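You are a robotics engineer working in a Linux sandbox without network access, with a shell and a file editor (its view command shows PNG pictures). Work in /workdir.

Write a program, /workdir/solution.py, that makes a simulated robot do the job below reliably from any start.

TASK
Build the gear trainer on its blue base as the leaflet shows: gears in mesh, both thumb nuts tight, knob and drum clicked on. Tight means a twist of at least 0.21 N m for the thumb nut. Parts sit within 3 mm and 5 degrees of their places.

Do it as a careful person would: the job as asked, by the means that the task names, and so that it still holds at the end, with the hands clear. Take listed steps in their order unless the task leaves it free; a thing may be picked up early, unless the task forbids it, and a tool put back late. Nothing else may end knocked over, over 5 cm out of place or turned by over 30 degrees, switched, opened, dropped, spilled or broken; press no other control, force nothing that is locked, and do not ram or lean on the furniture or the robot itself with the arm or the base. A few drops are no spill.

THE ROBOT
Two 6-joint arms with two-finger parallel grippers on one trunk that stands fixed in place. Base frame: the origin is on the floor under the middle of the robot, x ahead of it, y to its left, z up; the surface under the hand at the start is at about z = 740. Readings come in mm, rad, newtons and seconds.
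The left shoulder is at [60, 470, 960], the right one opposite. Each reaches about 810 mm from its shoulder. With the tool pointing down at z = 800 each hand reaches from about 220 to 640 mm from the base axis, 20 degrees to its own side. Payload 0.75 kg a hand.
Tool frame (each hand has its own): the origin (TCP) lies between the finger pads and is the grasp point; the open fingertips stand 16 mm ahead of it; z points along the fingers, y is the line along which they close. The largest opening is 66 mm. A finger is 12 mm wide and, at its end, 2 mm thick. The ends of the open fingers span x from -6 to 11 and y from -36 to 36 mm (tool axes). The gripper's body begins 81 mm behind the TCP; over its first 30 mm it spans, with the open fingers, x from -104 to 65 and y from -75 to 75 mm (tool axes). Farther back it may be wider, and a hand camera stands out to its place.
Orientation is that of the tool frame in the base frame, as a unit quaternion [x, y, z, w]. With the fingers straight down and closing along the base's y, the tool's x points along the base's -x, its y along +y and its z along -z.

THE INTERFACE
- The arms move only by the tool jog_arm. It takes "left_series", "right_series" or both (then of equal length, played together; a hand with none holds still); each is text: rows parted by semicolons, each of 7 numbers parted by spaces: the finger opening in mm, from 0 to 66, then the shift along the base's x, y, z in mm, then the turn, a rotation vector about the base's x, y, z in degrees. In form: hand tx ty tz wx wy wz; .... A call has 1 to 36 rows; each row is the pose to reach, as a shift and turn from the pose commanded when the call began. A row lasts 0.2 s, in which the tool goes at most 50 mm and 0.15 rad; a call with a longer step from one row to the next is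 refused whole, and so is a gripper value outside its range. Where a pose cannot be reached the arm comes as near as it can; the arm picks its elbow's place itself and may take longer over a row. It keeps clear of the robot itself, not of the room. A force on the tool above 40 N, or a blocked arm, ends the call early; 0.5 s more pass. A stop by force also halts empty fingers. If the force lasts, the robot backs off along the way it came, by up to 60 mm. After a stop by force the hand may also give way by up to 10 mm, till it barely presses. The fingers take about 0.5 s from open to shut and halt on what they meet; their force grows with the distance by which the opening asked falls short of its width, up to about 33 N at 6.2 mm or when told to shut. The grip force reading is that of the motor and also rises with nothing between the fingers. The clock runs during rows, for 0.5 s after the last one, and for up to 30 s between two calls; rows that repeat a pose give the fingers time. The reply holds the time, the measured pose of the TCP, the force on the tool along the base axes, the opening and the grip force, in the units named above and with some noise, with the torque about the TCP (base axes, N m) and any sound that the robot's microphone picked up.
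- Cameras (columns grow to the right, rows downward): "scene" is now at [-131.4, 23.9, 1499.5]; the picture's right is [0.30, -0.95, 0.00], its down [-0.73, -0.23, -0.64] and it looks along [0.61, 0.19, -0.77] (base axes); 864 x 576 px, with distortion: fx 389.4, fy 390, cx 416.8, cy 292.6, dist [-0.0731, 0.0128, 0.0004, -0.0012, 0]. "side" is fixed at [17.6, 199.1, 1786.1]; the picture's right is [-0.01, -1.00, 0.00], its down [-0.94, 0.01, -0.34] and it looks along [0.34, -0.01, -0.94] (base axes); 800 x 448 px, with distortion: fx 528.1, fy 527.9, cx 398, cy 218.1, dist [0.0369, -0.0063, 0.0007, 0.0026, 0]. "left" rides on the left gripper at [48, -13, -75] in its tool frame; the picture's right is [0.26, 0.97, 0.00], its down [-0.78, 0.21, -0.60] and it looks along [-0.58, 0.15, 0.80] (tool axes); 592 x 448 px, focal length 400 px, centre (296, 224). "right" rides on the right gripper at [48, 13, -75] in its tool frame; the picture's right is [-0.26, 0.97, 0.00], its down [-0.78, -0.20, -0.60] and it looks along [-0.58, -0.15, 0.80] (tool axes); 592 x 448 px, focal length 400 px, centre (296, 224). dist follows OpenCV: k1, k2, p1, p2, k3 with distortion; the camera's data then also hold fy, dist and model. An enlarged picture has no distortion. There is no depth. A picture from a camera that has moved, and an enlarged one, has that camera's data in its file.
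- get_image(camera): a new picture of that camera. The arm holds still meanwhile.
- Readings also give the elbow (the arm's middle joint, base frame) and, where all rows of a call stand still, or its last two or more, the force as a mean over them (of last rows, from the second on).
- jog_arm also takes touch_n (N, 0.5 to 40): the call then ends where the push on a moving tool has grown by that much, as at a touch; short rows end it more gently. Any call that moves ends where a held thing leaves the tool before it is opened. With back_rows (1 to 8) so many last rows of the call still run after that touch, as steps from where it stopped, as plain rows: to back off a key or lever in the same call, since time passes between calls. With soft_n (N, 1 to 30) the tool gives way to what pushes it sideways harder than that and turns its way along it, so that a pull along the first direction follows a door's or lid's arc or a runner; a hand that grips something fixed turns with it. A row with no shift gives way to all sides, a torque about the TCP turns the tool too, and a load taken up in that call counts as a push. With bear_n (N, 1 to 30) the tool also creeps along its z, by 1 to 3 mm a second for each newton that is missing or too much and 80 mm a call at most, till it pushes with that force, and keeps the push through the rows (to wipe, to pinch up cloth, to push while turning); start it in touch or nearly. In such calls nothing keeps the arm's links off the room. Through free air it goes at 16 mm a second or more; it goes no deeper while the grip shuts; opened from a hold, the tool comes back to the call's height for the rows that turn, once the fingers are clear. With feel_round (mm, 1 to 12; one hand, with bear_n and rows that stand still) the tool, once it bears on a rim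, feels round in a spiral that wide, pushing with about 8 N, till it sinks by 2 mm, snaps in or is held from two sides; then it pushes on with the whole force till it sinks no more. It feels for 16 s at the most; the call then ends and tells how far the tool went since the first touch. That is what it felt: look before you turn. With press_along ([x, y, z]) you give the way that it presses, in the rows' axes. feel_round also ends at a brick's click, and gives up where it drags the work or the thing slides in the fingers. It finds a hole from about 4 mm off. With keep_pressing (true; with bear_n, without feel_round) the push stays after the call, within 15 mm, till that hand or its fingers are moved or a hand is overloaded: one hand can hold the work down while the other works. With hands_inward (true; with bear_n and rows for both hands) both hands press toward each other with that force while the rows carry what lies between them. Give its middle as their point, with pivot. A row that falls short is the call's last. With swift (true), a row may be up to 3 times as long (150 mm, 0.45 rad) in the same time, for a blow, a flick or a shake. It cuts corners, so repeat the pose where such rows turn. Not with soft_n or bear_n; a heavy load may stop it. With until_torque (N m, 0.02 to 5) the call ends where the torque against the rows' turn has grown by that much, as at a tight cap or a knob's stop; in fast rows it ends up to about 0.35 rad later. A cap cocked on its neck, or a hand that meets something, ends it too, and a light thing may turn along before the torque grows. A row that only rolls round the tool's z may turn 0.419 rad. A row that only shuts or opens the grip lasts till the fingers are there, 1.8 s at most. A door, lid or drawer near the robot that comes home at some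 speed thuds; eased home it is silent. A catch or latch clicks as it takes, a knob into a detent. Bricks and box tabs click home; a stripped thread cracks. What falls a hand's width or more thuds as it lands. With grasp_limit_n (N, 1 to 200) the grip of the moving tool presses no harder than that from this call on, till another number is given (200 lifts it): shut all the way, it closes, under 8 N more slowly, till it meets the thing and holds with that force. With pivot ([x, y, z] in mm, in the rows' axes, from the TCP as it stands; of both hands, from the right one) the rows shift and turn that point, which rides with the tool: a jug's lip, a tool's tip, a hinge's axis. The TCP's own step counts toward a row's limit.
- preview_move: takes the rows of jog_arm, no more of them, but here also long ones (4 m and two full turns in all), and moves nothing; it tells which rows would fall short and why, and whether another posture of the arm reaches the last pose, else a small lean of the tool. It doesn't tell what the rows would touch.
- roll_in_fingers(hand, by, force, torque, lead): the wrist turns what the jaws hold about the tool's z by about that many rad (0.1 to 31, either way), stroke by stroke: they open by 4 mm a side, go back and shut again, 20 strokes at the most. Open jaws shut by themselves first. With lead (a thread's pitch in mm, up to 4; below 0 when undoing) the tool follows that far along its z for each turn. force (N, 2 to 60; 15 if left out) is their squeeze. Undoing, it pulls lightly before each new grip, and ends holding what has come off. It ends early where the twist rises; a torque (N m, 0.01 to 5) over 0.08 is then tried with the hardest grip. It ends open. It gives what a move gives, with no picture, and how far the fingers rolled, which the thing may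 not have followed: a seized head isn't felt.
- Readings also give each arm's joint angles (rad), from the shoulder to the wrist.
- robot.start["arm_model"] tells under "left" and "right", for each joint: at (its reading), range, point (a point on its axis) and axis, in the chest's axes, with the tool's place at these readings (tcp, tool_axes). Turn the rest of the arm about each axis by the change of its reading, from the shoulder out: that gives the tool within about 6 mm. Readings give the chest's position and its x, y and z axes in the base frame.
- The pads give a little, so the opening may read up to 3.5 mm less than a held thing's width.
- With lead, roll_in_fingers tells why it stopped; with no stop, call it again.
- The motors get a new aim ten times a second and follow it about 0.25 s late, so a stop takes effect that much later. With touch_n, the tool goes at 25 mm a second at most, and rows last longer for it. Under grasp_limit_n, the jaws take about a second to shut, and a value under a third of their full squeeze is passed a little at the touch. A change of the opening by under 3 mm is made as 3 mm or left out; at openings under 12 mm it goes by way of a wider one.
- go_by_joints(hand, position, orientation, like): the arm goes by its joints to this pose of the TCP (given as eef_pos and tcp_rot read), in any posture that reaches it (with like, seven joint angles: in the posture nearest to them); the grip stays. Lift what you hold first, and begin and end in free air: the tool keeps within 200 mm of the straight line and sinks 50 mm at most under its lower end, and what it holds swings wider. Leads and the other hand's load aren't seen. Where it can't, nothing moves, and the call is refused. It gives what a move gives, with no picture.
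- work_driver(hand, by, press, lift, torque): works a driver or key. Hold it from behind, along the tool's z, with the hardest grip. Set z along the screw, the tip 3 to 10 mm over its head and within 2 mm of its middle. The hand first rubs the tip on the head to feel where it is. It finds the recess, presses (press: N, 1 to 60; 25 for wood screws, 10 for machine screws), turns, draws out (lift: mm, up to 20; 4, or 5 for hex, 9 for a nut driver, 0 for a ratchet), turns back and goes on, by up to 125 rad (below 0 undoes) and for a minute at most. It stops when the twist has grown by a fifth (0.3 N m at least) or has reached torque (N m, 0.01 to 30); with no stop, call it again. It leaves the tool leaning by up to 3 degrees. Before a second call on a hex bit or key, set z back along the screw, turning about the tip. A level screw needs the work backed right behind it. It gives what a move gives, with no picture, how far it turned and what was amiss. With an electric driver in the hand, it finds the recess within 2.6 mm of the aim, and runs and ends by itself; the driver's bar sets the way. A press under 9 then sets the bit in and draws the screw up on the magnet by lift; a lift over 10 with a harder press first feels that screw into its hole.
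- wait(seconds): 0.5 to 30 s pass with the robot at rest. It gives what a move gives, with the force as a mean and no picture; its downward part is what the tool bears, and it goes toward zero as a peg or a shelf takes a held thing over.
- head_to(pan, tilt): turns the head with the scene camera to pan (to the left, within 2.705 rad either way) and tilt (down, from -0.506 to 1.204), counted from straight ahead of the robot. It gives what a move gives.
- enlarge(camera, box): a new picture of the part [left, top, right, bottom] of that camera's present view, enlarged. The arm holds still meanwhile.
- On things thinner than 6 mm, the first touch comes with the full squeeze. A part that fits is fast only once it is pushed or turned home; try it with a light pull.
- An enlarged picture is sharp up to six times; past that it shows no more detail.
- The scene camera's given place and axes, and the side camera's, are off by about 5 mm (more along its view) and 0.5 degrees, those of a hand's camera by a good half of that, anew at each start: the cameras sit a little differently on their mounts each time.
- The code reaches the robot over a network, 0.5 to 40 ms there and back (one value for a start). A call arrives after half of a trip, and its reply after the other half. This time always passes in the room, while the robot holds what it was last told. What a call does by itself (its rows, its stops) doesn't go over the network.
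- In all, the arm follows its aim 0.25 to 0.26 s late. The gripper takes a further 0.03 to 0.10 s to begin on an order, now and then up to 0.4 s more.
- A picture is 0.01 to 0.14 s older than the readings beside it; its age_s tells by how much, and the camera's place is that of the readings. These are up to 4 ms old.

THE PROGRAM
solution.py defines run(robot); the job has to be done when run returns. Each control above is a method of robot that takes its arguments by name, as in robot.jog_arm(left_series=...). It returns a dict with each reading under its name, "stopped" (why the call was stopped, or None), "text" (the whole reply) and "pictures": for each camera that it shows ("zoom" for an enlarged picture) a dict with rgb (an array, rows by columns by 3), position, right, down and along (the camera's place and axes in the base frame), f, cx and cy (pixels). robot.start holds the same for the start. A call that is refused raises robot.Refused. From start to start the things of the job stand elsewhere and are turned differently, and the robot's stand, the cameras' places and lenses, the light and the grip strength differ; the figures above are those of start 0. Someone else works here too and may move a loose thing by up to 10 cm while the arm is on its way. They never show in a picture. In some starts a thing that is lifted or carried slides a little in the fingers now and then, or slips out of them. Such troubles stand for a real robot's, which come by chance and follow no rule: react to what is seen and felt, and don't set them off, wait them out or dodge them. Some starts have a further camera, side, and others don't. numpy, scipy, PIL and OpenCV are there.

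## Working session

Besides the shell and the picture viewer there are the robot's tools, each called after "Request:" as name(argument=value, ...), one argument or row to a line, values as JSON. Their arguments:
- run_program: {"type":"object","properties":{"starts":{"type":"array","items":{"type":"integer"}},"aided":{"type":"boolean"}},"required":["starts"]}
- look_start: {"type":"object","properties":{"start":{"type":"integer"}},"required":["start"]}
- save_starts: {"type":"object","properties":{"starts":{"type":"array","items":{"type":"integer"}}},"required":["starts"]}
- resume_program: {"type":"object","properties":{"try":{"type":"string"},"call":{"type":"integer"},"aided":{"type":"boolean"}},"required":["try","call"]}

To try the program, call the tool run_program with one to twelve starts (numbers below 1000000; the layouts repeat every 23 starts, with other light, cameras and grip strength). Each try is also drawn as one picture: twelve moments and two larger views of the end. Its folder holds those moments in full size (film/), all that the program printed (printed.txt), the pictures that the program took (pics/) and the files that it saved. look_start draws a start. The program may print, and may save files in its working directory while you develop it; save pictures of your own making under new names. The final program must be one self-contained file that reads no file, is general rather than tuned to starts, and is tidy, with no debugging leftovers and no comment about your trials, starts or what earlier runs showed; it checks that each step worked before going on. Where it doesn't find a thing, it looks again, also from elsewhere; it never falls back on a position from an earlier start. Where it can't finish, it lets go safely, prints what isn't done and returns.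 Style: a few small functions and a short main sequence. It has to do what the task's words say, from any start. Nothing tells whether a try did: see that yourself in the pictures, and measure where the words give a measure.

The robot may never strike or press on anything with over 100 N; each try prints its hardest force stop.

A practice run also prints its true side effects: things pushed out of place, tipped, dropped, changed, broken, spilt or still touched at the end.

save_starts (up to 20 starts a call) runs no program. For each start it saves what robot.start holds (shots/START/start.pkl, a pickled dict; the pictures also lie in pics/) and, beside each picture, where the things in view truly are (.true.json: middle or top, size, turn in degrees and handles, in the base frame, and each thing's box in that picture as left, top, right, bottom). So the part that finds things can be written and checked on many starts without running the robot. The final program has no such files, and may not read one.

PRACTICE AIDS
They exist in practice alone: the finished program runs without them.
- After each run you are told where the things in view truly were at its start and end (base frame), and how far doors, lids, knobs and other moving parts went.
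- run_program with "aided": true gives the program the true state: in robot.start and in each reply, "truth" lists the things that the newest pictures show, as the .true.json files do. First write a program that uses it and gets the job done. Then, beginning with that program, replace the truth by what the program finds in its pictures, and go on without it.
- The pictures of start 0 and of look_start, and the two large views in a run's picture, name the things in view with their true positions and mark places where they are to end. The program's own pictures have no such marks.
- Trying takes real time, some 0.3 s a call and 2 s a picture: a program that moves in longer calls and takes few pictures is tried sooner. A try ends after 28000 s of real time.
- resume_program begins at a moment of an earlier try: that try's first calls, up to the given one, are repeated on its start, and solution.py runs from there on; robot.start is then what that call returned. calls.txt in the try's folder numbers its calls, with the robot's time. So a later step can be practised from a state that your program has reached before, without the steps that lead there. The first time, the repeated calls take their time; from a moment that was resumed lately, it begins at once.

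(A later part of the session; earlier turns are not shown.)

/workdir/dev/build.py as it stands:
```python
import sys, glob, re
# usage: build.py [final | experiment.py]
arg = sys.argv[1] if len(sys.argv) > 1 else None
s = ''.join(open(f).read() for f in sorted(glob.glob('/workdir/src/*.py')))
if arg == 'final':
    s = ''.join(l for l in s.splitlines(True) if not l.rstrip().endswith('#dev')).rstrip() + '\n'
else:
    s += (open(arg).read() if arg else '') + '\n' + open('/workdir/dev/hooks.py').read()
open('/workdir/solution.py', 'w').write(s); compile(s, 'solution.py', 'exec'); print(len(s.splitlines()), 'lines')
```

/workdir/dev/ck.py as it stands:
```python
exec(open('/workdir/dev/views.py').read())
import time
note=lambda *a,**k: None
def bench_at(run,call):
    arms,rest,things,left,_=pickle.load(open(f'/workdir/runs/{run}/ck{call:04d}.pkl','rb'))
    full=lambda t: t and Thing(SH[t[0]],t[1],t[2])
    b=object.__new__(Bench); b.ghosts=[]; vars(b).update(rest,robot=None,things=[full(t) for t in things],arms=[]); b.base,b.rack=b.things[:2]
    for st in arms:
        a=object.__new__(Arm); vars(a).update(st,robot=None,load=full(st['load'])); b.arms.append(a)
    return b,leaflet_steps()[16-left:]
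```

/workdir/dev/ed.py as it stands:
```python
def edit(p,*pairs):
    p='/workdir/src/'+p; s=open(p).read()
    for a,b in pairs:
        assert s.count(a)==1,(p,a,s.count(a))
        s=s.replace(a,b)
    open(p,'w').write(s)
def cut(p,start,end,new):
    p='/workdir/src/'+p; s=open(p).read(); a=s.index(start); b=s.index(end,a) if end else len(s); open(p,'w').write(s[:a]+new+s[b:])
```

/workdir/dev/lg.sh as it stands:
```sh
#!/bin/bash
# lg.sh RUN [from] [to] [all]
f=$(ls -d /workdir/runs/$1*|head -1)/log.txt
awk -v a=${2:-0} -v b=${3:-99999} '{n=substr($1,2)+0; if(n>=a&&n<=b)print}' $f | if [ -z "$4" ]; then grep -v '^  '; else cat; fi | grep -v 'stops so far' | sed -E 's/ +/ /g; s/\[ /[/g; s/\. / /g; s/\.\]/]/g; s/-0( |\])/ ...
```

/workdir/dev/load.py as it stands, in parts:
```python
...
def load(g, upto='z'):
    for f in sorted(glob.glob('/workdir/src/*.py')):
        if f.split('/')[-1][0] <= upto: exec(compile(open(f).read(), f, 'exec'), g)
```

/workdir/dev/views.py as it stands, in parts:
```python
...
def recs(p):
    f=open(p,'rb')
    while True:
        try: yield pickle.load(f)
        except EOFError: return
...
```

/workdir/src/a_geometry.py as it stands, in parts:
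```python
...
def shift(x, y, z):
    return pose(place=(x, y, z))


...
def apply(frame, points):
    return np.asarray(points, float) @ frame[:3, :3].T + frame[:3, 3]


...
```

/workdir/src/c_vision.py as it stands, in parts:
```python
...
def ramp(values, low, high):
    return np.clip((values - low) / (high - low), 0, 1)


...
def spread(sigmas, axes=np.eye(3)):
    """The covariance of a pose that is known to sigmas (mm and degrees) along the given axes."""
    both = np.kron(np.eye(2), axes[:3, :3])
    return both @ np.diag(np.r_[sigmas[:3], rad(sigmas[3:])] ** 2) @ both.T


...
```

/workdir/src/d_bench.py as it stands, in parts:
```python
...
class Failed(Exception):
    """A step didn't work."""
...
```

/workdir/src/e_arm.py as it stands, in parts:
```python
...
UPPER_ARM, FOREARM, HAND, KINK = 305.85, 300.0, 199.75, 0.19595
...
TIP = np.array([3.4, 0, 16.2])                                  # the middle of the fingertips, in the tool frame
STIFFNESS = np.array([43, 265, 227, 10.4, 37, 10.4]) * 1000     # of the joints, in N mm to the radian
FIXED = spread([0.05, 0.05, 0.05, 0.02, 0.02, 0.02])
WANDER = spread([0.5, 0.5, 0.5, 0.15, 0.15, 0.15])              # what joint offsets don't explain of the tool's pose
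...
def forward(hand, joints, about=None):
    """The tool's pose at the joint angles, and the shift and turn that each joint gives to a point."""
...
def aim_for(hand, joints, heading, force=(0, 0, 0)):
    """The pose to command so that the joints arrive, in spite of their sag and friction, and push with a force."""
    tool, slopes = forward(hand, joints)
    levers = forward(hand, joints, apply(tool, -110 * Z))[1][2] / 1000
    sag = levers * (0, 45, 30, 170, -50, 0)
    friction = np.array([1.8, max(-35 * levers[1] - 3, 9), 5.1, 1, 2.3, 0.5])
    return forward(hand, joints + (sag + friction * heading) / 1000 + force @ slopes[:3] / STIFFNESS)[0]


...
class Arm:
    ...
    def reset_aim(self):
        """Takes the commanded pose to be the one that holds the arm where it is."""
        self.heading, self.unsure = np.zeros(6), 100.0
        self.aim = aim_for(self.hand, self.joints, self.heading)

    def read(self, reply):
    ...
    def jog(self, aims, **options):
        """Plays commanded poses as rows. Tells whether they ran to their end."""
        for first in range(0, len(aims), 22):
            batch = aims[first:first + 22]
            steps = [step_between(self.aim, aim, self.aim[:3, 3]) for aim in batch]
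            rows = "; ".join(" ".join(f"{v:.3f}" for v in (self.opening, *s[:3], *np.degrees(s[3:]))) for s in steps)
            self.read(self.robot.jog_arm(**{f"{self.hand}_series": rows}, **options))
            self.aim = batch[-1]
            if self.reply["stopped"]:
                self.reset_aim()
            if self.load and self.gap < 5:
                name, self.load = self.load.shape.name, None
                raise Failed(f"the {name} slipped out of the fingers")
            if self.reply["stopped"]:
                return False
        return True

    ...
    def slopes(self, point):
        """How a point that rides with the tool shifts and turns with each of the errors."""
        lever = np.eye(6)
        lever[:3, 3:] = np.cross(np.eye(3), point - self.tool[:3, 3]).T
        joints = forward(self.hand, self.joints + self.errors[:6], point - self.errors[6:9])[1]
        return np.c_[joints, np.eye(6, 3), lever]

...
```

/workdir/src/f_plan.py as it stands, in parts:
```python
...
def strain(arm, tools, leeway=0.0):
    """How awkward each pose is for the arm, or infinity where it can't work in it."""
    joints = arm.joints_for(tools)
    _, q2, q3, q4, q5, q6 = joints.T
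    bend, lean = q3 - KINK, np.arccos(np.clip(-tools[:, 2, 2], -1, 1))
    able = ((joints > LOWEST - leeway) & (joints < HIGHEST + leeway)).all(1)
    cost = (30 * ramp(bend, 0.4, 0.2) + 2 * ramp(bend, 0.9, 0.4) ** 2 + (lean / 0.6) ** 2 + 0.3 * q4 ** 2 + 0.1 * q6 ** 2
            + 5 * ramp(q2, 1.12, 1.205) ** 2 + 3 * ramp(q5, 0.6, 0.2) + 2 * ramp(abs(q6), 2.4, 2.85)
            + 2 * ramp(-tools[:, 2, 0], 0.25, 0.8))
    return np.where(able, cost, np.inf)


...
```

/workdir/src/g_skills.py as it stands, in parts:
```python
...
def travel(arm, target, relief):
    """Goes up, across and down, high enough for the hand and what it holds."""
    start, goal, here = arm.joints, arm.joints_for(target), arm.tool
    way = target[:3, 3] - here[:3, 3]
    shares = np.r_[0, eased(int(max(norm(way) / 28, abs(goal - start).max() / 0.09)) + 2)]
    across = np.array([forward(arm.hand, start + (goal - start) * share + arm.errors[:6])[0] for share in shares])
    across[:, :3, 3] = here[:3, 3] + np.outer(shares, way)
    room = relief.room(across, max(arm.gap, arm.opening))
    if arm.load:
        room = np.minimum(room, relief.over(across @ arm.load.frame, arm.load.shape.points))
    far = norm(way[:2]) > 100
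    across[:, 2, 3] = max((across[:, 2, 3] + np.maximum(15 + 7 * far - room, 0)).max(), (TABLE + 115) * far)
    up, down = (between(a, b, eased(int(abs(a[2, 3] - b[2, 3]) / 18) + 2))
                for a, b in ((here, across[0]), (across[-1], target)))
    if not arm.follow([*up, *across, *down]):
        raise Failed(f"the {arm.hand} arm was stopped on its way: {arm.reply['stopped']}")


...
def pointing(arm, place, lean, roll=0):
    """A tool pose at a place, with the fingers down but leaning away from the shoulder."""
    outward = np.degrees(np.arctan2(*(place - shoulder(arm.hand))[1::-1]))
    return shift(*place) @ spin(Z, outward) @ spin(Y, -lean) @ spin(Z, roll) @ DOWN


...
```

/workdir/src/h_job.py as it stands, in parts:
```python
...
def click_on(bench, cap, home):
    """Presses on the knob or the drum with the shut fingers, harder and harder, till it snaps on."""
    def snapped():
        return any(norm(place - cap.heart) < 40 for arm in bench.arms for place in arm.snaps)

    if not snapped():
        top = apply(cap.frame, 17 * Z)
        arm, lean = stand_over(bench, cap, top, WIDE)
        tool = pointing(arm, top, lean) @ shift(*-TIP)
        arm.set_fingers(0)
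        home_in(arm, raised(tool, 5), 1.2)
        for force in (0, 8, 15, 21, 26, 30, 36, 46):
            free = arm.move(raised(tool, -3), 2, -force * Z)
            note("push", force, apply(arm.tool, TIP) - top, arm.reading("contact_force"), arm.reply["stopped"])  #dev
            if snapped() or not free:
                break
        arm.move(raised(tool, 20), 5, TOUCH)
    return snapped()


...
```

```bash
cd /workdir && grep -h "out of reach" runs/02[134]*/log.txt | sed -E 's/^c[0-9]+ t[0-9]+ //' | sort | uniq | awk 'NR%6==1' | cut -c1-300 | head -8; grep -c "out of reach" runs/02[134]*/log.txt | grep -v ":0"; bash dev/lg.sh 023_start30 355 362 all | cut -c1-200; python - <<'EOF'
import pickle,glob
s=pickle.load(open(sorted(glob.glob('/workdir/shots/*/start.pkl'))[0],'rb'))
for h in ('left','right'):
    m=s['arm_model'][h]; print(h,[ (j['range']) for j in m['joints']] if 'joints' in m else m)
print(s.keys())
EOF
```

```text
TEXT left hand out of reach, approached as far as the arm can: row 1 (row 1: joint 2 at its end (1 is at the shoulder); short by 3.0 mm and 0.035 rad)
TEXT left hand out of reach, approached as far as the arm can: row 1 (row 1: joint 2 at its end (1 is at the shoulder); short by 8.0 mm and 0.07 rad)
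TEXT left hand out of reach, approached as far as the arm can: row 3 (row 3: joint 2 at its end (1 is at the shoulder); short by 4.0 mm and 0.0 rad)
TEXT right hand out of reach, approached as far as the arm can: row 11 (row 11: joint 5 at its end (1 is at the shoulder); short by 16.0 mm and 0.0 rad)
runs/021_start3/log.txt:1
runs/021_start9/log.txt:1
runs/023_start30/log.txt:3
runs/024_start11/log.txt:1
runs/024_start27/log.txt:17
runs/024_start32/log.txt:1
 c356 t670 move left free miss [0 1.1 0.3 0.3 -1 0 ] q [3.9 11.6 -7.9 1.5 14.1 4.1] hd [-1 -1 1 1 1 -1] F [4.1 0.5 0.6] gap 34.40 
c357 t675 TEXT right hand out of reach: row 19 (row 19: joint 5 at its end; short by 17.0 mm and 0.052 rad)
 c358 t679 move right free miss [-15.7 -29.5 0.9 3.7 -7.1 -4.4] q [58.7 327.5 -591.8 -29.6 403.3 -23.6] hd [1 1 1 1 -1 1] F [3.8 1 3.3] gap 44.80 
c359 t679 sight right thumb nut span 20 rough 0.70 score 0.57 off [1.4 -1.6 0 0 0 0 ] [ov115 n359]
 c360 t682 move right free miss [-2.7 -3 0.2 0.2 0.5 0.8] q [0.8 8.3 -20 7.1 5.9 16.2] hd [1 1 -1 -1 -1 1] F [-11.8 -6.1 5 ] gap 44.80 
c361 t682 sight right thumb nut span 5.10 rough 0.01 score 0.02 off [0 -0.1 0 0 0 0 ] [ov116 n361]
c361 t682 TROUBLE the thumb nut isn't where it was
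c361 t682 CHECKPOINT 12 cpu 45.84
c362 t685 TEXT right hand out of reach: row 11 (row 11: joint 5 at its end; short by 16.0 mm and 0.0 rad)
left {'at': [0.22777, -0.03334, 0.0, 1.71077, -0.0007, 1.47917, 0.22567], 'range': [[-3.05433, 3.05433], [-1.81514, 1.22173], [0.0, 0.0], [0.03491, 3.10669], [-3.05433, 3.05433], [-1.8326, 2.19911], [-3.05433, 3.05433]], 'point': [[60.0, 470.0, -48.0], [60.0, 470.0, 0.0], [60.0, 470.0, 0.0], [108.3, 458.8, 301.8], [302.0, 413.9, 280.5], [398.8, 391.4, 269.9], [397.3, 391.9, 165.1]], 'axis': [[0.0, 0.0, -1.0], [0.2259, 0.9742, 0.0], [0.0, 0.0, 0.0], [0.2259, 0.9742, 0.0], [-0.9686, 0.2246, 0.1065], [0.2259, 0.9741, 0.0007], [0.0146, -0.0041, 0.9999]], 'slides': [False, False, False, False, False, False, False], 'tcp': [396.0, 392.2, 70.1], 'tool_axes': [[-0.9999, 0.0014, 0.0138], [0.0014, 1.0, 0.0041], [-0.0138, 0.0041, -0.9999]]}
right {'at': [0.98978, 0.68557, 0.0, 0.7854, 0.00227, 1.68773, 0.98489], 'range': [[-3.05433, 3.05433], [-1.81514, 1.22173], [0.0, 0.0], [0.03491, 3.10669], [-3.05433, 3.05433], [-1.8326, 2.19911], [-3.05433, 3.05433]], 'point': [[60.0, -470.0, -48.1], [60.0, -470.0, 0.0], [60.0, -470.0, 0.0], [189.6, -272.7, 194.5], [298.8, -106.4, 214.5], [353.4, -23.2, 224.5], [352.2, -24.6, 119.8]], 'axis': [[0.0, 0.0, 1.0], [-0.8359, 0.5489, 0.0], [0.0, 0.0, 0.0], [-0.8359, 0.5489, 0.0], [0.5462, 0.8317, 0.0998], [-0.836, 0.5487, 0.0023], [-0.0112, -0.0129, -0.9999]], 'slides': [False, False, False, False, False, False, False], 'tcp': [351.2, -25.8, 24.8], 'tool_axes': [[-0.9999, -0.0042, 0.0105], [-0.0043, 0.9999, -0.0129], [-0.0104, -0.0129, -0.9999]]}
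dict_keys(['stopped', 'text', 'time', 'left_eef_pos', 'left_tcp_rot', 'left_contact_force', 'left_ft_torque', 'left_finger_gap', 'left_gripper_force', 'left_joint angles', 'left_elbow', 'right_eef_pos', 'right_tcp_rot', 'right_contact_force', 'right_ft_torque', 'right_finger_gap', 'right_gripper_force', 'right_joint angles', 'right_elbow', 'chest position', 'chest axes', 'head pan, tilt', 'pictures', 'arm_model'])
```

```bash
cd /workdir && cat > /tmp/e4.py <<'EOF'
exec(open('/workdir/dev/ed.py').read())
edit('e_arm.py',
("""    return forward(hand, joints + (sag + friction * heading) / 1000 + force @ slopes[:3] / STIFFNESS)[0]
""","""    aim = joints + (sag + friction * heading) / 1000 + force @ slopes[:3] / STIFFNESS
    return forward(hand, np.minimum(aim, END_STOPS))[0]
"""),
("""FIXED = spread(""","""END_STOPS = np.array([3, 1.212, 3.05, 3, 2.15, 3])              # joint angles that are never commanded past
FIXED = spread("""),
("""            if self.reply["stopped"]:
                self.reset_aim()
""","""            halted = self.reply["stopped"] or "out of reach" in self.reply["text"]
            if halted:
                self.reset_aim()
"""),
("""            if self.reply["stopped"]:
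                return False
""","""            if halted:
                return False
"""))
edit('f_plan.py',
("30 * ramp(bend, 0.4, 0.2)","30 * ramp(bend, 0.45, 0.2)"),
("5 * ramp(q2, 1.12, 1.205) ** 2","14 * ramp(q2, 1.1, 1.205) ** 2"))
edit('g_skills.py',
("""        raise Failed(f"the {arm.hand} arm was stopped on its way: {arm.reply['stopped']}")""","""        raise Failed(f"the {arm.hand} arm was stopped on its way")"""),
("""        tool = pointing(arm, top, lean) @ shift(*-TIP)
""","""        lowest = TIP + 5 * X * (lean > 0)           # leaning fingers press with the edge of their tips
        tool = pointing(arm, top, lean) @ shift(*-lowest)
"""),
("""note("push", force, apply(arm.tool, TIP) - top""","""note("push", force, apply(arm.tool, lowest) - top"""))
EOF
python /tmp/e4.py && python dev/build.py && python - <<'EOF'
exec(open('/workdir/dev/ck.py').read())
import re
# postures at moves with much phantom force
rows=[r for d in glob.glob('/workdir/runs/02[134]_*') for r in recs(d+'/moves.pkl') if r[6]]
q=np.array([r[4] for r in rows]); F=np.array([norm(r[7]) for r in rows]); miss=np.array([norm(r[11][:3]) for r in rows]); b=q[:,2]-KINK
for lo,hi in ((0,.3),(.3,.4),(.4,.5),(.5,.6),(.6,.8),(.8,1.2),(1.2,3)):
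    s=(b>=lo)&(b<hi); print(lo,hi,s.sum(),np.percentile(F[s],[50,90,100]) if s.any() else '',np.percentile(miss[s],[50,90]) if s.any() else '', 'q2',np.percentile(q[s,1],[50,100]) if s.any() else '')
EOF
bash dev/lg.sh 024_start27 170 184 | grep -E "LEG|turn" | cut -c1-150
```

```text
c180 t372 turn 12.63 clash 0.00Traceback (most recent call last):
  File "/tmp/e4.py", line 23, in <module>
    edit('g_skills.py',
    ~~~~^^^^^^^^^^^^^^^
    ("""        raise Failed(f"the {arm.hand} arm was stopped on its way: {arm.reply['stopped']}")""","""        raise Failed(f"the {arm.hand} arm was stopped on its way")"""),
    ^^^^^^^^^^^^^^^^^^^^^^^^^^^^^^^^^^^^^^^^^^^^^^^^^^^^^^^^^^^^^^^^^^^^^^^^^^^^^^^^^^^^^^^^^^^^^^^^^^^^^^^^^^^^^^^^^^^^^^^^^^^^^^^^^^^^^^^^^^^^^^^^^^^^^^^^^^^^^^^^^^^^^^^^^^^^
    ...<3 lines>...
    """),
    ^^^^^
    ("""note("push", force, apply(arm.tool, TIP) - top""","""note("push", force, apply(arm.tool, lowest) - top"""))
    ^^^^^^^^^^^^^^^^^^^^^^^^^^^^^^^^^^^^^^^^^^^^^^^^^^^^^^^^^^^^^^^^^^^^^^^^^^^^^^^^^^^^^^^^^^^^^^^^^^^^^^^^^^^^^^^
  File "<string>", line 4, in edit
AssertionError: ('/workdir/src/g_skills.py', '        tool = pointing(arm, top, lean) @ shift(*-TIP)\n', 0)
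```

```bash
cd /workdir && grep -n "pointing(arm, top" src/g_skills.py src/h_job.py; grep -n "^def " src/g_skills.py src/h_job.py | sed -n 15,40p
```

```text
src/h_job.py:85:        tool = pointing(arm, top, lean) @ shift(*-TIP)
src/g_skills.py:158:def best_turn(arm, goal, relief):
src/g_skills.py:171:def hover(bench, arm, goal, heights, must_see=True):
src/g_skills.py:192:def jiggle(arm, frame, radius):
src/g_skills.py:200:def sink(arm, goal, entry):
src/g_skills.py:218:def insert(bench, arm, goal, entry):
src/g_skills.py:230:def release(bench, arm, frame):
src/g_skills.py:241:def set_down(bench, arm, frame):
src/g_skills.py:251:def set_aside(bench, arm):
src/g_skills.py:261:def look_at(bench, arm, thing, rises=(0,)):
src/h_job.py:8:def stand_over(bench, thing, place, opening):
src/h_job.py:25:def twist_home(arm):
src/h_job.py:37:def screw_on(arm, nut, home, at):
src/h_job.py:55:def tighten(bench, nut, home):
src/h_job.py:77:def click_on(bench, cap, home):
src/h_job.py:116:def leaflet_steps():
src/h_job.py:128:def move_to_wait(bench, thing, todo):
src/h_job.py:140:def fetch(bench, todo):
src/h_job.py:160:def check_place(bench, arm, step, rises=(0,)):
src/h_job.py:172:def fit_part(bench, todo):
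src/h_job.py:186:def fasten_part(bench, step):
src/h_job.py:193:def empty_hands(bench):
src/h_job.py:199:def recover(bench, step):
src/h_job.py:210:def build(bench, todo):
src/h_job.py:232:def get_ready(bench):
src/h_job.py:244:def withdraw(bench):
src/h_job.py:251:def run(robot):
```

```bash
cd /workdir && cat > /tmp/e4.py <<'EOF'
exec(open('/workdir/dev/ed.py').read())
edit('g_skills.py',
("""        raise Failed(f"the {arm.hand} arm was stopped on its way: {arm.reply['stopped']}")""","""        raise Failed(f"the {arm.hand} arm was stopped on its way")"""))
edit('h_job.py',
("""        tool = pointing(arm, top, lean) @ shift(*-TIP)
""","""        lowest = TIP + 5 * X * (lean > 0)           # leaning fingers press with the edge of their tips
        tool = pointing(arm, top, lean) @ shift(*-lowest)
"""),
("""note("push", force, apply(arm.tool, TIP) - top""","""note("push", force, apply(arm.tool, lowest) - top"""))
EOF
python /tmp/e4.py && python dev/build.py && python - <<'EOF'
exec(open('/workdir/dev/ck.py').read())
import re
rows=[r for d in glob.glob('/workdir/runs/02[134]_*') for r in recs(d+'/moves.pkl') if r[6]]
q=np.array([r[4] for r in rows]); F=np.array([norm(r[7]) for r in rows]); miss=np.array([norm(r[11][:3]) for r in rows]); b=q[:,2]-KINK
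for lo,hi in ((0,.3),(.3,.4),(.4,.5),(.5,.6),(.6,.8),(.8,1.2),(1.2,3)):
    s=(b>=lo)&(b<hi); print(lo,hi,s.sum(),np.percentile(F[s],[50,90,100]) if s.any() else '',np.percentile(miss[s],[50,90]) if s.any() else '', 'q2',np.percentile(q[s,1],[50,100]) if s.any() else '')
EOF
bash dev/lg.sh 024_start27 150 230 | grep -E "LEG|turn" | cut -c1-150; grep -h " turn " runs/02[134]*/log.txt | awk '{print int($4)}' | sort -n | uniq -c | tr '\n' ';'
```

```text
1807 lines
0 0.3 17 [13.89 30.7  39.98] [ 32.38 335.35] q2 [1.19 1.2 ]
0.3 0.4 11 [17.81 24.47 36.27] [ 3.55 10.43] q2 [1.05 1.2 ]
0.4 0.5 77 [ 7.92 22.21 25.83] [1.88 4.46] q2 [1.05 1.18]
0.5 0.6 425 [11.71 23.65 28.97] [1.84 4.22] q2 [0.96 1.2 ]
0.6 0.8 1079 [ 8.23 20.96 27.36] [1.62 3.7 ] q2 [0.91 1.17]
0.8 1.2 1872 [ 5.77 16.16 28.87] [1.46 2.96] q2 [0.79 1.06]
1.2 3 1602 [ 5.23 11.02 19.59] [1.39 2.68] q2 [0.46 0.87]
c152 t315 turn 4.15 clash 0.00
c169 t345 LEG green gear -48.00 [441.6 240.3 768.9] tilt 52.81 left 14.89 last lean 2.19 slack 18
c180 t372 turn 12.63 clash 0.00
c194 t398 turn 11.80 clash 0.00
c212 t425 turn 11.79 clash 0.00
c223 t436 turn 3.16 clash 0.00
c224 t438 turn 3.13 clash 0.00
c225 t440 turn 3.12 clash 0.00
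    260 0;     58 1;     31 2;     13 3;     10 4;      4 10;      6 11;      1 12;      3 13;      1 14;      4 15;      1 17;      1 18;      1 19;      2 20;      6 21;      2 22;      2 23;      3 39;      3 78;      1 79;      2 92;      2 93;      1 95;      1 101;      1 102;      2 113;      2 115;      1 125;      1 127;
```

```bash
cd /workdir && for d in runs/024_* runs/021_*; do awk -v r=${d#runs/} '/ LEG | WAIT /{p=$4" "$5} / turn /{if($4>8) printf "%s %s %s cost %s clash %s\n", r, $1, p, $4, $6}' $d/log.txt; done | head -30
```

```text
024_start26 c64 bush 48.00 cost 21.45 clash 0.55
024_start26 c322 bush -48.00 cost 21.07 clash 0.49
024_start27 c96 bush -48.00 cost 13.41 clash 0.16
024_start27 c180 green gear cost 12.63 clash 0.00
024_start27 c194 green gear cost 11.80 clash 0.00
024_start27 c212 green gear cost 11.79 clash 0.00
024_start27 c414 bush -48.00 cost 13.30 clash 0.16
024_start29 c64 bush 48.00 cost 11.25 clash 0.06
024_start31 c64 bush 48.00 cost 15.99 clash 0.29
024_start31 c87 bush -48.00 cost 22.79 clash 0.60
024_start32 c96 bush -48.00 cost 11.19 clash 0.00
024_start32 c307 bush 48.00 cost 11.90 clash 0.05
024_start34 c40 bush 0 cost 23.39 clash 0.67
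024_start34 c87 bush -48.00 cost 15.49 clash 0.25
024_start34 c340 bush 48.00 cost 20.04 clash 0.38
024_start34 c387 bush -48.00 cost 11.67 clash 0.08
021_start1 c64 bush 48.00 cost 10.96 clash 0.05
021_start10 c82 bush -48.00 cost 10.66 clash 0.03
021_start10 c300 bush 48.00 cost 22.59 clash 0.56
021_start10 c347 bush -48.00 cost 21.60 clash 0.58
021_start3 c302 bush 0 cost 13.37 clash 0.17
021_start6 c322 bush -48.00 cost 10.30 clash 0.00
021_start8 c303 bush -48.00 cost 23.50 clash 0.66
021_start9 c91 bush -48.00 cost 21.39 clash 0.55
```

Request:
run_program(
  starts=[28,29,33,27,46,47,48,53,55,50],
)

```text
start 28: the program ran to its end; ended at 1715 s after 791 calls; force stops 0; side effects: none; picture: runs/025_start28/film.png
truly, at the start (base frame, mm): brass bush middle [384.0, 199.0, 748.0], turned -17.0 degrees; brass bush middle [604.0, 167.0, 748.0], turned 60.0 degrees; brass bush middle [440.0, 222.0, 748.0], turned -38.0 degrees; brass bush middle [314.0, 235.0, 748.0], turned -53.0 degrees; brass bush middle [650.0, 405.0, 748.0], turned 109.0 degrees; brass bush middle [337.0, -157.0, 748.0], turned 12.0 degrees; red gear shaft middle [557.0, 101.0, 782.0], turned -49.0 degrees; white gear shaft middle [434.0, 32.0, 776.0], turned 65.0 degrees; green gear shaft middle [494.0, 393.0, 782.0], turned -42.0 degrees; bearing bridge middle [352.0, 11.0, 745.0], turned -89.0 degrees; spacer pillar middle [407.0, -244.0, 762.0], turned 37.0 degrees; spacer pillar middle [438.0, -355.0, 762.0], turned -64.0 degrees; thumb nut middle [416.0, -111.0, 747.0], turned 94.0 degrees; thumb nut middle [486.0, -252.0, 747.0], turned 98.0 degrees; hand knob middle [592.0, -276.0, 748.0], turned 157.0 degrees; output drum middle [640.0, -148.0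, 748.0], turned -25.0 degrees
truly, at the end (base frame, mm): brass bush middle [497.0, 58.0, 757.0], turned -81.0 degrees; brass bush middle [497.0, 9.0, 808.0], turned 42.0 degrees; brass bush middle [498.0, -38.0, 808.0], turned 172.0 degrees; brass bush middle [497.0, 59.0, 808.0], turned -123.0 degrees; brass bush middle [497.0, 10.0, 757.0], turned 68.0 degrees; brass bush middle [497.0, -38.0, 757.0], turned 34.0 degrees; red gear shaft middle [497.0, 58.0, 792.0], turned -49.0 degrees; white gear shaft middle [496.0, 10.0, 786.0], turned 62.0 degrees; green gear shaft middle [497.0, -38.0, 792.0], turned 127.0 degrees; bearing bridge middle [290.0, 75.0, 745.0], turned -90.0 degrees; spacer pillar middle [497.0, -95.0, 780.0], turned 63.0 degrees; spacer pillar middle [497.0, 114.0, 780.0], turned 12.0 degrees; thumb nut middle [497.0, 114.0, 818.0], turned 170.0 degrees; thumb nut middle [497.0, -94.0, 818.0], turned 10.0 degrees; hand knob middle [497.0, 58.0, 831.0], turned 133.0 degrees; output drum middle [497.0, -38.0, 831.0], turned 14.0 degrees
Trying again: the bush slipped out of the fingers
Trying again: the bridge isn't where it was
Trying again: the thumb nut isn't fast

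start 29: the program ran to its end; ended at 1460 s after 673 calls; force stops 0; side effects: none; picture: runs/025_start29/film.png
truly, at the start (base frame, mm): brass bush middle [368.0, 270.0, 748.0], turned -99.0 degrees; brass bush middle [271.0, 107.0, 748.0], turned 130.0 degrees; brass bush middle [563.0, 445.0, 748.0], turned -49.0 degrees; brass bush middle [506.0, 229.0, 748.0], turned -101.0 degrees; brass bush middle [249.0, 242.0, 748.0], turned -180.0 degrees; brass bush middle [261.0, -31.0, 748.0], turned 152.0 degrees; red gear shaft middle [374.0, 392.0, 782.0], turned -86.0 degrees; white gear shaft middle [574.0, 103.0, 776.0], turned 43.0 degrees; green gear shaft middle [586.0, 198.0, 782.0], turned -93.0 degrees; bearing bridge middle [341.0, -74.0, 745.0], turned 80.0 degrees; spacer pillar middle [356.0, -249.0, 762.0], turned -76.0 degrees; spacer pillar middle [447.0, -214.0, 762.0], turned -96.0 degrees; thumb nut middle [555.0, -142.0, 747.0], turned -5.0 degrees; thumb nut middle [607.0, -212.0, 747.0], turned 3.0 degrees; hand knob middle [503.0, -222.0, 748.0], turned 38.0 degrees; output drum middle [480.0, -150.0, 748.0], turned -180.0 degrees
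truly, at the end (base frame, mm): brass bush middle [447.0, 108.0, 811.0], turned -110.0 degrees; brass bush middle [447.0, 60.0, 811.0], turned 146.0 degrees; brass bush middle [447.0, 108.0, 757.0], turned -88.0 degrees; brass bush middle [447.0, 12.0, 757.0], turned -126.0 degrees; brass bush middle [447.0, 12.0, 811.0], turned -112.0 degrees; brass bush middle [447.0, 60.0, 757.0], turned 175.0 degrees; red gear shaft middle [447.0, 108.0, 792.0], turned -115.0 degrees; white gear shaft middle [447.0, 60.0, 786.0], turned 33.0 degrees; green gear shaft middle [447.0, 12.0, 792.0], turned -128.0 degrees; bearing bridge middle [447.0, 60.0, 806.0], turned 90.0 degrees; spacer pillar middle [447.0, -44.0, 780.0], turned -81.0 degrees; spacer pillar middle [447.0, 164.0, 780.0], turned -41.0 degrees; thumb nut middle [447.0, 164.0, 818.0], turned 48.0 degrees; thumb nut middle [447.0, -44.0, 818.0], turned 35.0 degrees; hand knob middle [447.0, 108.0, 831.0], turned -10.0 degrees; output drum middle [447.0, 12.0, 831.0], turned -169.0 degrees

start 33: the program ran to its end; ended at 1534 s after 714 calls; force stops 0; side effects: none; picture: runs/025_start33/film.png
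truly, at the start (base frame, mm): brass bush middle [437.0, 158.0, 748.0], turned 7.0 degrees; brass bush middle [352.0, -82.0, 748.0], turned 127.0 degrees; brass bush middle [236.0, 168.0, 748.0], turned 123.0 degrees; brass bush middle [290.0, 57.0, 748.0], turned -154.0 degrees; brass bush middle [588.0, -256.0, 748.0], turned 93.0 degrees; brass bush middle [343.0, 4.0, 748.0], turned 136.0 degrees; red gear shaft middle [561.0, -88.0, 782.0], turned 111.0 degrees; white gear shaft middle [654.0, 44.0, 776.0], turned 99.0 degrees; green gear shaft middle [384.0, -5.0, 770.0], turned -23.0 degrees; bearing bridge middle [306.0, -267.0, 745.0], turned -58.0 degrees; spacer pillar middle [470.0, -476.0, 762.0], turned 135.0 degrees; spacer pillar middle [428.0, -440.0, 762.0], turned -87.0 degrees; thumb nut middle [563.0, -365.0, 747.0], turned -168.0 degrees; thumb nut middle [282.0, -618.0, 747.0], turned 52.0 degrees; hand knob middle [405.0, -590.0, 748.0], turned 61.0 degrees; output drum middle [313.0, -437.0, 748.0], turned 119.0 degrees
truly, at the end (base frame, mm): brass bush middle [447.0, -288.0, 811.0], turned -53.0 degrees; brass bush middle [447.0, -240.0, 757.0], turned 106.0 degrees; brass bush middle [447.0, -192.0, 811.0], turned 154.0 degrees; brass bush middle [447.0, -288.0, 757.0], turned 161.0 degrees; brass bush middle [447.0, -192.0, 757.0], turned 106.0 degrees; brass bush middle [447.0, -240.0, 811.0], turned 106.0 degrees; red gear shaft middle [447.0, -192.0, 792.0], turned 157.0 degrees; white gear shaft middle [447.0, -240.0, 786.0], turned 12.0 degrees; green gear shaft middle [447.0, -288.0, 792.0], turned -42.0 degrees; bearing bridge middle [447.0, -240.0, 806.0], turned -90.0 degrees; spacer pillar middle [448.0, -136.0, 780.0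], turned 175.0 degrees; spacer pillar middle [447.0, -344.0, 780.0], turned -75.0 degrees; thumb nut middle [447.0, -136.0, 818.0], turned -137.0 degrees; thumb nut middle [447.0, -344.0, 818.0], turned 95.0 degrees; hand knob middle [447.0, -192.0, 831.0], turned 114.0 degrees; output drum middle [447.0, -288.0, 831.0], turned 134.0 degrees
Trying again: the bridge slipped out of the fingers

start 27: the program ran to its end; ended at 1413 s after 624 calls; force stops 0; side effects: none; picture: runs/025_start27/film.png
truly, at the start (base frame, mm): brass bush middle [357.0, -13.0, 748.0], turned -100.0 degrees; brass bush middle [376.0, 121.0, 748.0], turned 128.0 degrees; brass bush middle [535.0, -51.0, 748.0], turned -79.0 degrees; brass bush middle [261.0, 256.0, 748.0], turned -17.0 degrees; brass bush middle [528.0, -187.0, 748.0], turned -116.0 degrees; brass bush middle [352.0, -98.0, 748.0], turned 131.0 degrees; red gear shaft middle [536.0, 4.0, 756.0], turned -37.0 degrees; white gear shaft middle [616.0, 176.0, 772.0], turned -143.0 degrees; green gear shaft middle [446.0, 234.0, 770.0], turned -146.0 degrees; bearing bridge middle [253.0, -9.0, 745.0], turned 77.0 degrees; spacer pillar middle [363.0, -168.0, 762.0], turned -8.0 degrees; spacer pillar middle [541.0, -533.0, 762.0], turned 147.0 degrees; thumb nut middle [368.0, -347.0, 747.0], turned 55.0 degrees; thumb nut middle [359.0, -287.0, 747.0], turned -55.0 degrees; hand knob middle [595.0, -278.0, 748.0], turned 81.0 degrees; output drum middle [599.0, -194.0, 748.0], turned 115.0 degrees
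truly, at the end (base frame, mm): brass bush middle [447.0, -92.0, 757.0], turned -111.0 degrees; brass bush middle [447.0, -92.0, 811.0], turned 54.0 degrees; brass bush middle [447.0, -140.0, 811.0], turned -21.0 degrees; brass bush middle [447.0, -188.0, 811.0], turned -64.0 degrees; brass bush middle [447.0, -188.0, 757.0], turned -110.0 degrees; brass bush middle [447.0, -140.0, 757.0], turned 117.0 degrees; red gear shaft middle [446.0, -92.0, 792.0], turned 114.0 degrees; white gear shaft middle [448.0, -140.0, 786.0], turned -173.0 degrees; green gear shaft middle [447.0, -188.0, 792.0], turned -167.0 degrees; bearing bridge middle [447.0, -140.0, 806.0], turned 90.0 degrees; spacer pillar middle [447.0, -244.0, 780.0], turned -23.0 degrees; spacer pillar middle [447.0, -36.0, 780.0], turned -154.0 degrees; thumb nut middle [447.0, -244.0, 818.0], turned 71.0 degrees; thumb nut middle [447.0, -36.0, 818.0], turned -89.0 degrees; hand knob middle [446.0, -92.0, 831.0], turned 96.0 degrees; output drum middle [447.0, -188.0, 831.0], turned 127.0 degrees

start 46: the program ran to its end; ended at 531 s after 242 calls; force stops 0; side effects: none; picture: runs/025_start46/film.png
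truly, at the start (base frame, mm): brass bush middle [346.0, 116.0, 748.0], turned -64.0 degrees; brass bush middle [357.0, 585.0, 748.0], turned 105.0 degrees; brass bush middle [256.0, 364.0, 748.0], turned -83.0 degrees; brass bush middle [583.0, 382.0, 748.0], turned 131.0 degrees; brass bush middle [362.0, 168.0, 748.0], turned 103.0 degrees; brass bush middle [713.0, 482.0, 748.0], turned -30.0 degrees; red gear shaft middle [290.0, 456.0, 782.0], turned -151.0 degrees; white gear shaft middle [336.0, 300.0, 776.0], turned 109.0 degrees; green gear shaft middle [473.0, 373.0, 782.0], turned -105.0 degrees; bearing bridge middle [578.0, 159.0, 745.0], turned -98.0 degrees; spacer pillar middle [484.0, -102.0, 762.0], turned -17.0 degrees; spacer pillar middle [424.0, -59.0, 762.0], turned 155.0 degrees; thumb nut middle [285.0, -9.0, 747.0], turned -87.0 degrees; thumb nut middle [575.0, -24.0, 747.0], turned -147.0 degrees; hand knob middle [300.0, -184.0, 748.0], turned 111.0 degrees; output drum middle [431.0, -128.0, 748.0], turned 168.0 degrees
truly, at the end (base frame, mm): brass bush middle [447.0, 208.0, 757.0], turned -47.0 degrees; brass bush middle [357.0, 585.0, 748.0], turned 105.0 degrees; brass bush middle [256.0, 364.0, 748.0], turned -83.0 degrees; brass bush middle [447.0, 160.0, 757.0], turned 101.0 degrees; brass bush middle [447.0, 112.0, 757.0], turned 103.0 degrees; brass bush middle [713.0, 482.0, 748.0], turned -30.0 degrees; red gear shaft middle [448.0, 208.0, 792.0], turned 180.0 degrees; white gear shaft middle [447.0, 160.0, 786.0], turned 144.0 degrees; green gear shaft middle [447.0, 112.0, 792.0], turned -141.0 degrees; bearing bridge middle [578.0, 159.0, 745.0], turned -98.0 degrees; spacer pillar middle [447.0, 264.0, 780.0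], turned 42.0 degrees; spacer pillar middle [424.0, -59.0, 762.0], turned 155.0 degrees; thumb nut middle [285.0, -9.0, 747.0], turned -87.0 degrees; thumb nut middle [575.0, -24.0, 747.0], turned -147.0 degrees; hand knob middle [300.0, -184.0, 748.0], turned 111.0 degrees; output drum middle [431.0, -128.0, 748.0], turned 168.0 degrees
Trying again: the white gear isn't where it was
Trying again: the pillar isn't where it was
Trying again: the pillar isn't where it was
Trying again: the pillar isn't where it was
Trying again: the pillar isn't where it was
Trying again: the pillar has moved
Trying again: the left arm was stopped on its way
Trying again: the left arm was stopped on its way
Trying again: the left arm was stopped on its way
Not finished, as the left arm was stopped on its way. Still to do: pillar, bridge, bush, bush, bush, thumb nut, thumb nut, knob, drum

start 47: the program ran to its end; ended at 1518 s after 691 calls; force stops 0; side effects: none; picture: runs/025_start47/film.png
truly, at the start (base frame, mm): brass bush middle [239.0, 271.0, 748.0], turned -106.0 degrees; brass bush middle [401.0, 433.0, 748.0], turned -141.0 degrees; brass bush middle [569.0, 236.0, 748.0], turned 49.0 degrees; brass bush middle [605.0, 365.0, 748.0], turned -138.0 degrees; brass bush middle [358.0, 253.0, 748.0], turned 134.0 degrees; brass bush middle [283.0, 417.0, 748.0], turned -121.0 degrees; red gear shaft middle [315.0, 160.0, 756.0], turned -49.0 degrees; white gear shaft middle [314.0, 336.0, 776.0], turned 71.0 degrees; green gear shaft middle [573.0, 140.0, 782.0], turned 31.0 degrees; bearing bridge middle [259.0, 18.0, 745.0], turned 98.0 degrees; spacer pillar middle [608.0, 17.0, 762.0], turned -61.0 degrees; spacer pillar middle [371.0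, -353.0, 762.0], turned -176.0 degrees; thumb nut middle [253.0, -292.0, 747.0], turned -144.0 degrees; thumb nut middle [539.0, 34.0, 747.0], turned 7.0 degrees; hand knob middle [436.0, -266.0, 748.0], turned -120.0 degrees; output drum middle [652.0, -110.0, 748.0], turned 38.0 degrees
truly, at the end (base frame, mm): brass bush middle [447.0, 11.0, 811.0], turned -29.0 degrees; brass bush middle [447.0, 108.0, 757.0], turned 145.0 degrees; brass bush middle [447.0, 60.0, 757.0], turned 32.0 degrees; brass bush middle [447.0, 12.0, 757.0], turned -172.0 degrees; brass bush middle [447.0, 60.0, 811.0], turned 154.0 degrees; brass bush middle [447.0, 107.0, 811.0], turned -90.0 degrees; red gear shaft middle [447.0, 107.0, 792.0], turned 48.0 degrees; white gear shaft middle [447.0, 60.0, 786.0], turned 96.0 degrees; green gear shaft middle [447.0, 12.0, 792.0], turned 15.0 degrees; bearing bridge middle [447.0, 59.0, 806.0], turned 90.0 degrees; spacer pillar middle [447.0, 164.0, 780.0], turned -141.0 degrees; spacer pillar middle [447.0, -44.0, 780.0], turned -107.0 degrees; thumb nut middle [447.0, -44.0, 818.0], turned 118.0 degrees; thumb nut middle [447.0, 164.0, 818.0], turned -64.0 degrees; hand knob middle [447.0, 107.0, 831.0], turned 156.0 degrees; output drum middle [447.0, 12.0, 831.0], turned 88.0 degrees

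start 48: the program ran to its end; ended at 1604 s after 749 calls; force stops 0; side effects: none; picture: runs/025_start48/film.png
truly, at the start (base frame, mm): brass bush middle [416.0, 200.0, 748.0], turned -61.0 degrees; brass bush middle [257.0, 417.0, 748.0], turned 90.0 degrees; brass bush middle [484.0, 241.0, 748.0], turned 59.0 degrees; brass bush middle [286.0, 270.0, 748.0], turned 35.0 degrees; brass bush middle [540.0, 44.0, 748.0], turned 55.0 degrees; brass bush middle [358.0, -38.0, 748.0], turned -80.0 degrees; red gear shaft middle [683.0, 296.0, 782.0], turned -129.0 degrees; white gear shaft middle [585.0, 180.0, 776.0], turned 15.0 degrees; green gear shaft middle [491.0, 439.0, 782.0], turned -29.0 degrees; bearing bridge middle [295.0, 116.0, 745.0], turned -64.0 degrees; spacer pillar middle [556.0, -68.0, 762.0], turned 38.0 degrees; spacer pillar middle [506.0, -55.0, 762.0], turned -76.0 degrees; thumb nut middle [300.0, -265.0, 747.0], turned 47.0 degrees; thumb nut middle [463.0, -103.0, 747.0], turned -4.0 degrees; hand knob middle [297.0, -104.0, 748.0], turned 37.0 degrees; output drum middle [450.0, -242.0, 748.0], turned 8.0 degrees
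truly, at the end (base frame, mm): brass bush middle [447.0, 108.0, 757.0], turned -53.0 degrees; brass bush middle [447.0, 108.0, 811.0], turned 124.0 degrees; brass bush middle [447.0, 60.0, 811.0], turned -46.0 degrees; brass bush middle [447.0, 12.0, 811.0], turned 58.0 degrees; brass bush middle [447.0, 12.0, 757.0], turned -68.0 degrees; red gear shaft middle [447.0, 108.0, 792.0], turned -172.0 degrees; white gear shaft middle [448.0, 60.0, 786.0], turned -3.0 degrees; green gear shaft middle [447.0, 12.0, 792.0], turned -89.0 degrees; bearing bridge middle [447.0, 60.0, 806.0], turned -90.0 degrees; spacer pillar middle [447.0, -44.0, 780.0], turned 46.0 degrees; spacer pillar middle [447.0, 164.0, 780.0], turned -43.0 degrees; thumb nut middle [447.0, 164.0, 818.0], turned 80.0 degrees; thumb nut middle [447.0, -44.0, 818.0], turned -7.0 degrees; hand knob middle [447.0, 108.0, 831.0], turned 62.0 degrees; output drum middle [447.0, 12.0, 831.0], turned 73.0 degrees; red lead middle [309.0, -540.0, 743.0]

start 53: the program ran to its end; ended at 2037 s after 1067 calls; force stops 0; side effects: none; picture: runs/025_start53/film.png
truly, at the start (base frame, mm): brass bush middle [474.0, 188.0, 748.0], turned 130.0 degrees; brass bush middle [335.0, 289.0, 748.0], turned -106.0 degrees; brass bush middle [643.0, 113.0, 748.0], turned 129.0 degrees; brass bush middle [451.0, 411.0, 748.0], turned 57.0 degrees; brass bush middle [710.0, 336.0, 748.0], turned 174.0 degrees; brass bush middle [332.0, 379.0, 748.0], turned 29.0 degrees; red gear shaft middle [577.0, 95.0, 782.0], turned -50.0 degrees; white gear shaft middle [378.0, 161.0, 776.0], turned 65.0 degrees; green gear shaft middle [457.0, 269.0, 782.0], turned 93.0 degrees; bearing bridge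 middle [339.0, -22.0, 745.0], turned -121.0 degrees; spacer pillar middle [633.0, 21.0, 762.0], turned -173.0 degrees; spacer pillar middle [408.0, -409.0, 762.0], turned 154.0 degrees; thumb nut middle [421.0, -330.0, 747.0], turned -20.0 degrees; thumb nut middle [473.0, -315.0, 747.0], turned -17.0 degrees; hand knob middle [623.0, -145.0, 748.0], turned -31.0 degrees; output drum middle [561.0, -321.0, 748.0], turned 23.0 degrees
truly, at the end (base frame, mm): brass bush middle [497.0, 10.0, 757.0], turned 87.0 degrees; brass bush middle [497.0, 10.0, 811.0], turned 21.0 degrees; brass bush middle [497.0, -38.0, 811.0], turned 105.0 degrees; brass bush middle [497.0, 58.0, 757.0], turned 116.0 degrees; brass bush middle [497.0, 58.0, 811.0], turned 163.0 degrees; brass bush middle [497.0, -38.0, 757.0], turned -163.0 degrees; red gear shaft middle [497.0, 58.0, 792.0], turned -57.0 degrees; white gear shaft middle [497.0, 10.0, 786.0], turned 105.0 degrees; green gear shaft middle [497.0, -38.0, 792.0], turned -82.0 degrees; bearing bridge middle [497.0, 10.0, 806.0], turned -90.0 degrees; spacer pillar middle [497.0, -94.0, 780.0], turned 118.0 degrees; spacer pillar middle [497.0, 114.0, 780.0], turned -120.0 degrees; thumb nut middle [497.0, 114.0, 818.0], turned 151.0 degrees; thumb nut middle [497.0, -94.0, 818.0], turned -55.0 degrees; hand knob middle [497.0, 58.0, 831.0], turned -23.0 degrees; output drum middle [497.0, -38.0, 831.0], turned 54.0 degrees
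Trying again: the right arm was stopped on its way
Trying again: the right arm was stopped on its way
Trying again: the thumb nut isn't fast
Trying again: the thumb nut isn't fast
Trying again: the thumb nut isn't fast

start 55: the program ran to its end; ended at 1601 s after 709 calls; force stops 0; side effects: none; picture: runs/025_start55/film.png
truly, at the start (base frame, mm): brass bush middle [299.0, 110.0, 748.0], turned 35.0 degrees; brass bush middle [389.0, 255.0, 748.0], turned -137.0 degrees; brass bush middle [369.0, -177.0, 748.0], turned -56.0 degrees; brass bush middle [357.0, 315.0, 748.0], turned 32.0 degrees; brass bush middle [654.0, 144.0, 748.0], turned 179.0 degrees; brass bush middle [274.0, 215.0, 748.0], turned -159.0 degrees; red gear shaft middle [492.0, 222.0, 765.0], turned 140.0 degrees; white gear shaft middle [547.0, 388.0, 776.0], turned 154.0 degrees; green gear shaft middle [349.0, 396.0, 782.0], turned 108.0 degrees; bearing bridge middle [374.0, 34.0, 745.0], turned 80.0 degrees; spacer pillar middle [301.0, -165.0, 762.0], turned 101.0 degrees; spacer pillar middle [628.0, -17.0, 762.0], turned 77.0 degrees; thumb nut middle [582.0, -305.0, 747.0], turned -91.0 degrees; thumb nut middle [488.0, -331.0, 747.0], turned -68.0 degrees; hand knob middle [565.0, -191.0, 748.0], turned 118.0 degrees; output drum middle [326.0, -267.0, 748.0], turned 53.0 degrees
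truly, at the end (base frame, mm): brass bush middle [497.0, 58.0, 757.0], turned 108.0 degrees; brass bush middle [497.0, 10.0, 757.0], turned 63.0 degrees; brass bush middle [497.0, -38.0, 757.0], turned -138.0 degrees; brass bush middle [497.0, 10.0, 811.0], turned -133.0 degrees; brass bush middle [497.0, -38.0, 811.0], turned 153.0 degrees; brass bush middle [497.0, 58.0, 811.0], turned -101.0 degrees; red gear shaft middle [497.0, 58.0, 792.0], turned -30.0 degrees; white gear shaft middle [497.0, 10.0, 786.0], turned 107.0 degrees; green gear shaft middle [497.0, -38.0, 792.0], turned -82.0 degrees; bearing bridge middle [497.0, 10.0, 806.0], turned 90.0 degrees; spacer pillar middle [497.0, 114.0, 780.0], turned 84.0 degrees; spacer pillar middle [497.0, -94.0, 780.0], turned 135.0 degrees; thumb nut middle [497.0, -94.0, 818.0], turned -73.0 degrees; thumb nut middle [497.0, 114.0, 818.0], turned -126.0 degrees; hand knob middle [497.0, 58.0, 831.0], turned 92.0 degrees; output drum middle [497.0, -38.0, 831.0], turned 134.0 degrees
Trying again: the bush isn't where it was

start 50: the program ran to its end; ended at 1514 s after 665 calls; force stops 0; side effects: none; picture: runs/025_start50/film.png
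truly, at the start (base frame, mm): brass bush middle [357.0, -13.0, 748.0], turned -100.0 degrees; brass bush middle [376.0, 121.0, 748.0], turned 128.0 degrees; brass bush middle [535.0, -51.0, 748.0], turned -79.0 degrees; brass bush middle [261.0, 256.0, 748.0], turned -17.0 degrees; brass bush middle [528.0, -187.0, 748.0], turned -116.0 degrees; brass bush middle [352.0, -98.0, 748.0], turned 131.0 degrees; red gear shaft middle [536.0, 4.0, 756.0], turned -37.0 degrees; white gear shaft middle [616.0, 176.0, 772.0], turned -143.0 degrees; green gear shaft middle [446.0, 234.0, 770.0], turned -146.0 degrees; bearing bridge middle [253.0, -9.0, 745.0], turned 77.0 degrees; spacer pillar middle [363.0, -168.0, 762.0], turned -8.0 degrees; spacer pillar middle [541.0, -533.0, 762.0], turned 147.0 degrees; thumb nut middle [368.0, -347.0, 747.0], turned 55.0 degrees; thumb nut middle [359.0, -287.0, 747.0], turned -55.0 degrees; hand knob middle [595.0, -278.0, 748.0], turned 81.0 degrees; output drum middle [599.0, -194.0, 748.0], turned 115.0 degrees
truly, at the end (base frame, mm): brass bush middle [447.0, -92.0, 757.0], turned -110.0 degrees; brass bush middle [447.0, -92.0, 811.0], turned 56.0 degrees; brass bush middle [447.0, -140.0, 811.0], turned -43.0 degrees; brass bush middle [447.0, -188.0, 811.0], turned -53.0 degrees; brass bush middle [447.0, -188.0, 757.0], turned -110.0 degrees; brass bush middle [447.0, -140.0, 757.0], turned 122.0 degrees; red gear shaft middle [447.0, -92.0, 792.0], turned 123.0 degrees; white gear shaft middle [447.0, -140.0, 786.0], turned -162.0 degrees; green gear shaft middle [447.0, -188.0, 792.0], turned -156.0 degrees; bearing bridge middle [447.0, -140.0, 806.0], turned 90.0 degrees; spacer pillar middle [447.0, -244.0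, 780.0], turned -23.0 degrees; spacer pillar middle [447.0, -36.0, 780.0], turned -153.0 degrees; thumb nut middle [447.0, -244.0, 818.0], turned 60.0 degrees; thumb nut middle [447.0, -36.0, 818.0], turned -90.0 degrees; hand knob middle [447.0, -92.0, 831.0], turned 106.0 degrees; output drum middle [447.0, -188.0, 831.0], turned 125.0 degrees
Trying again: the bush isn't where it was
```

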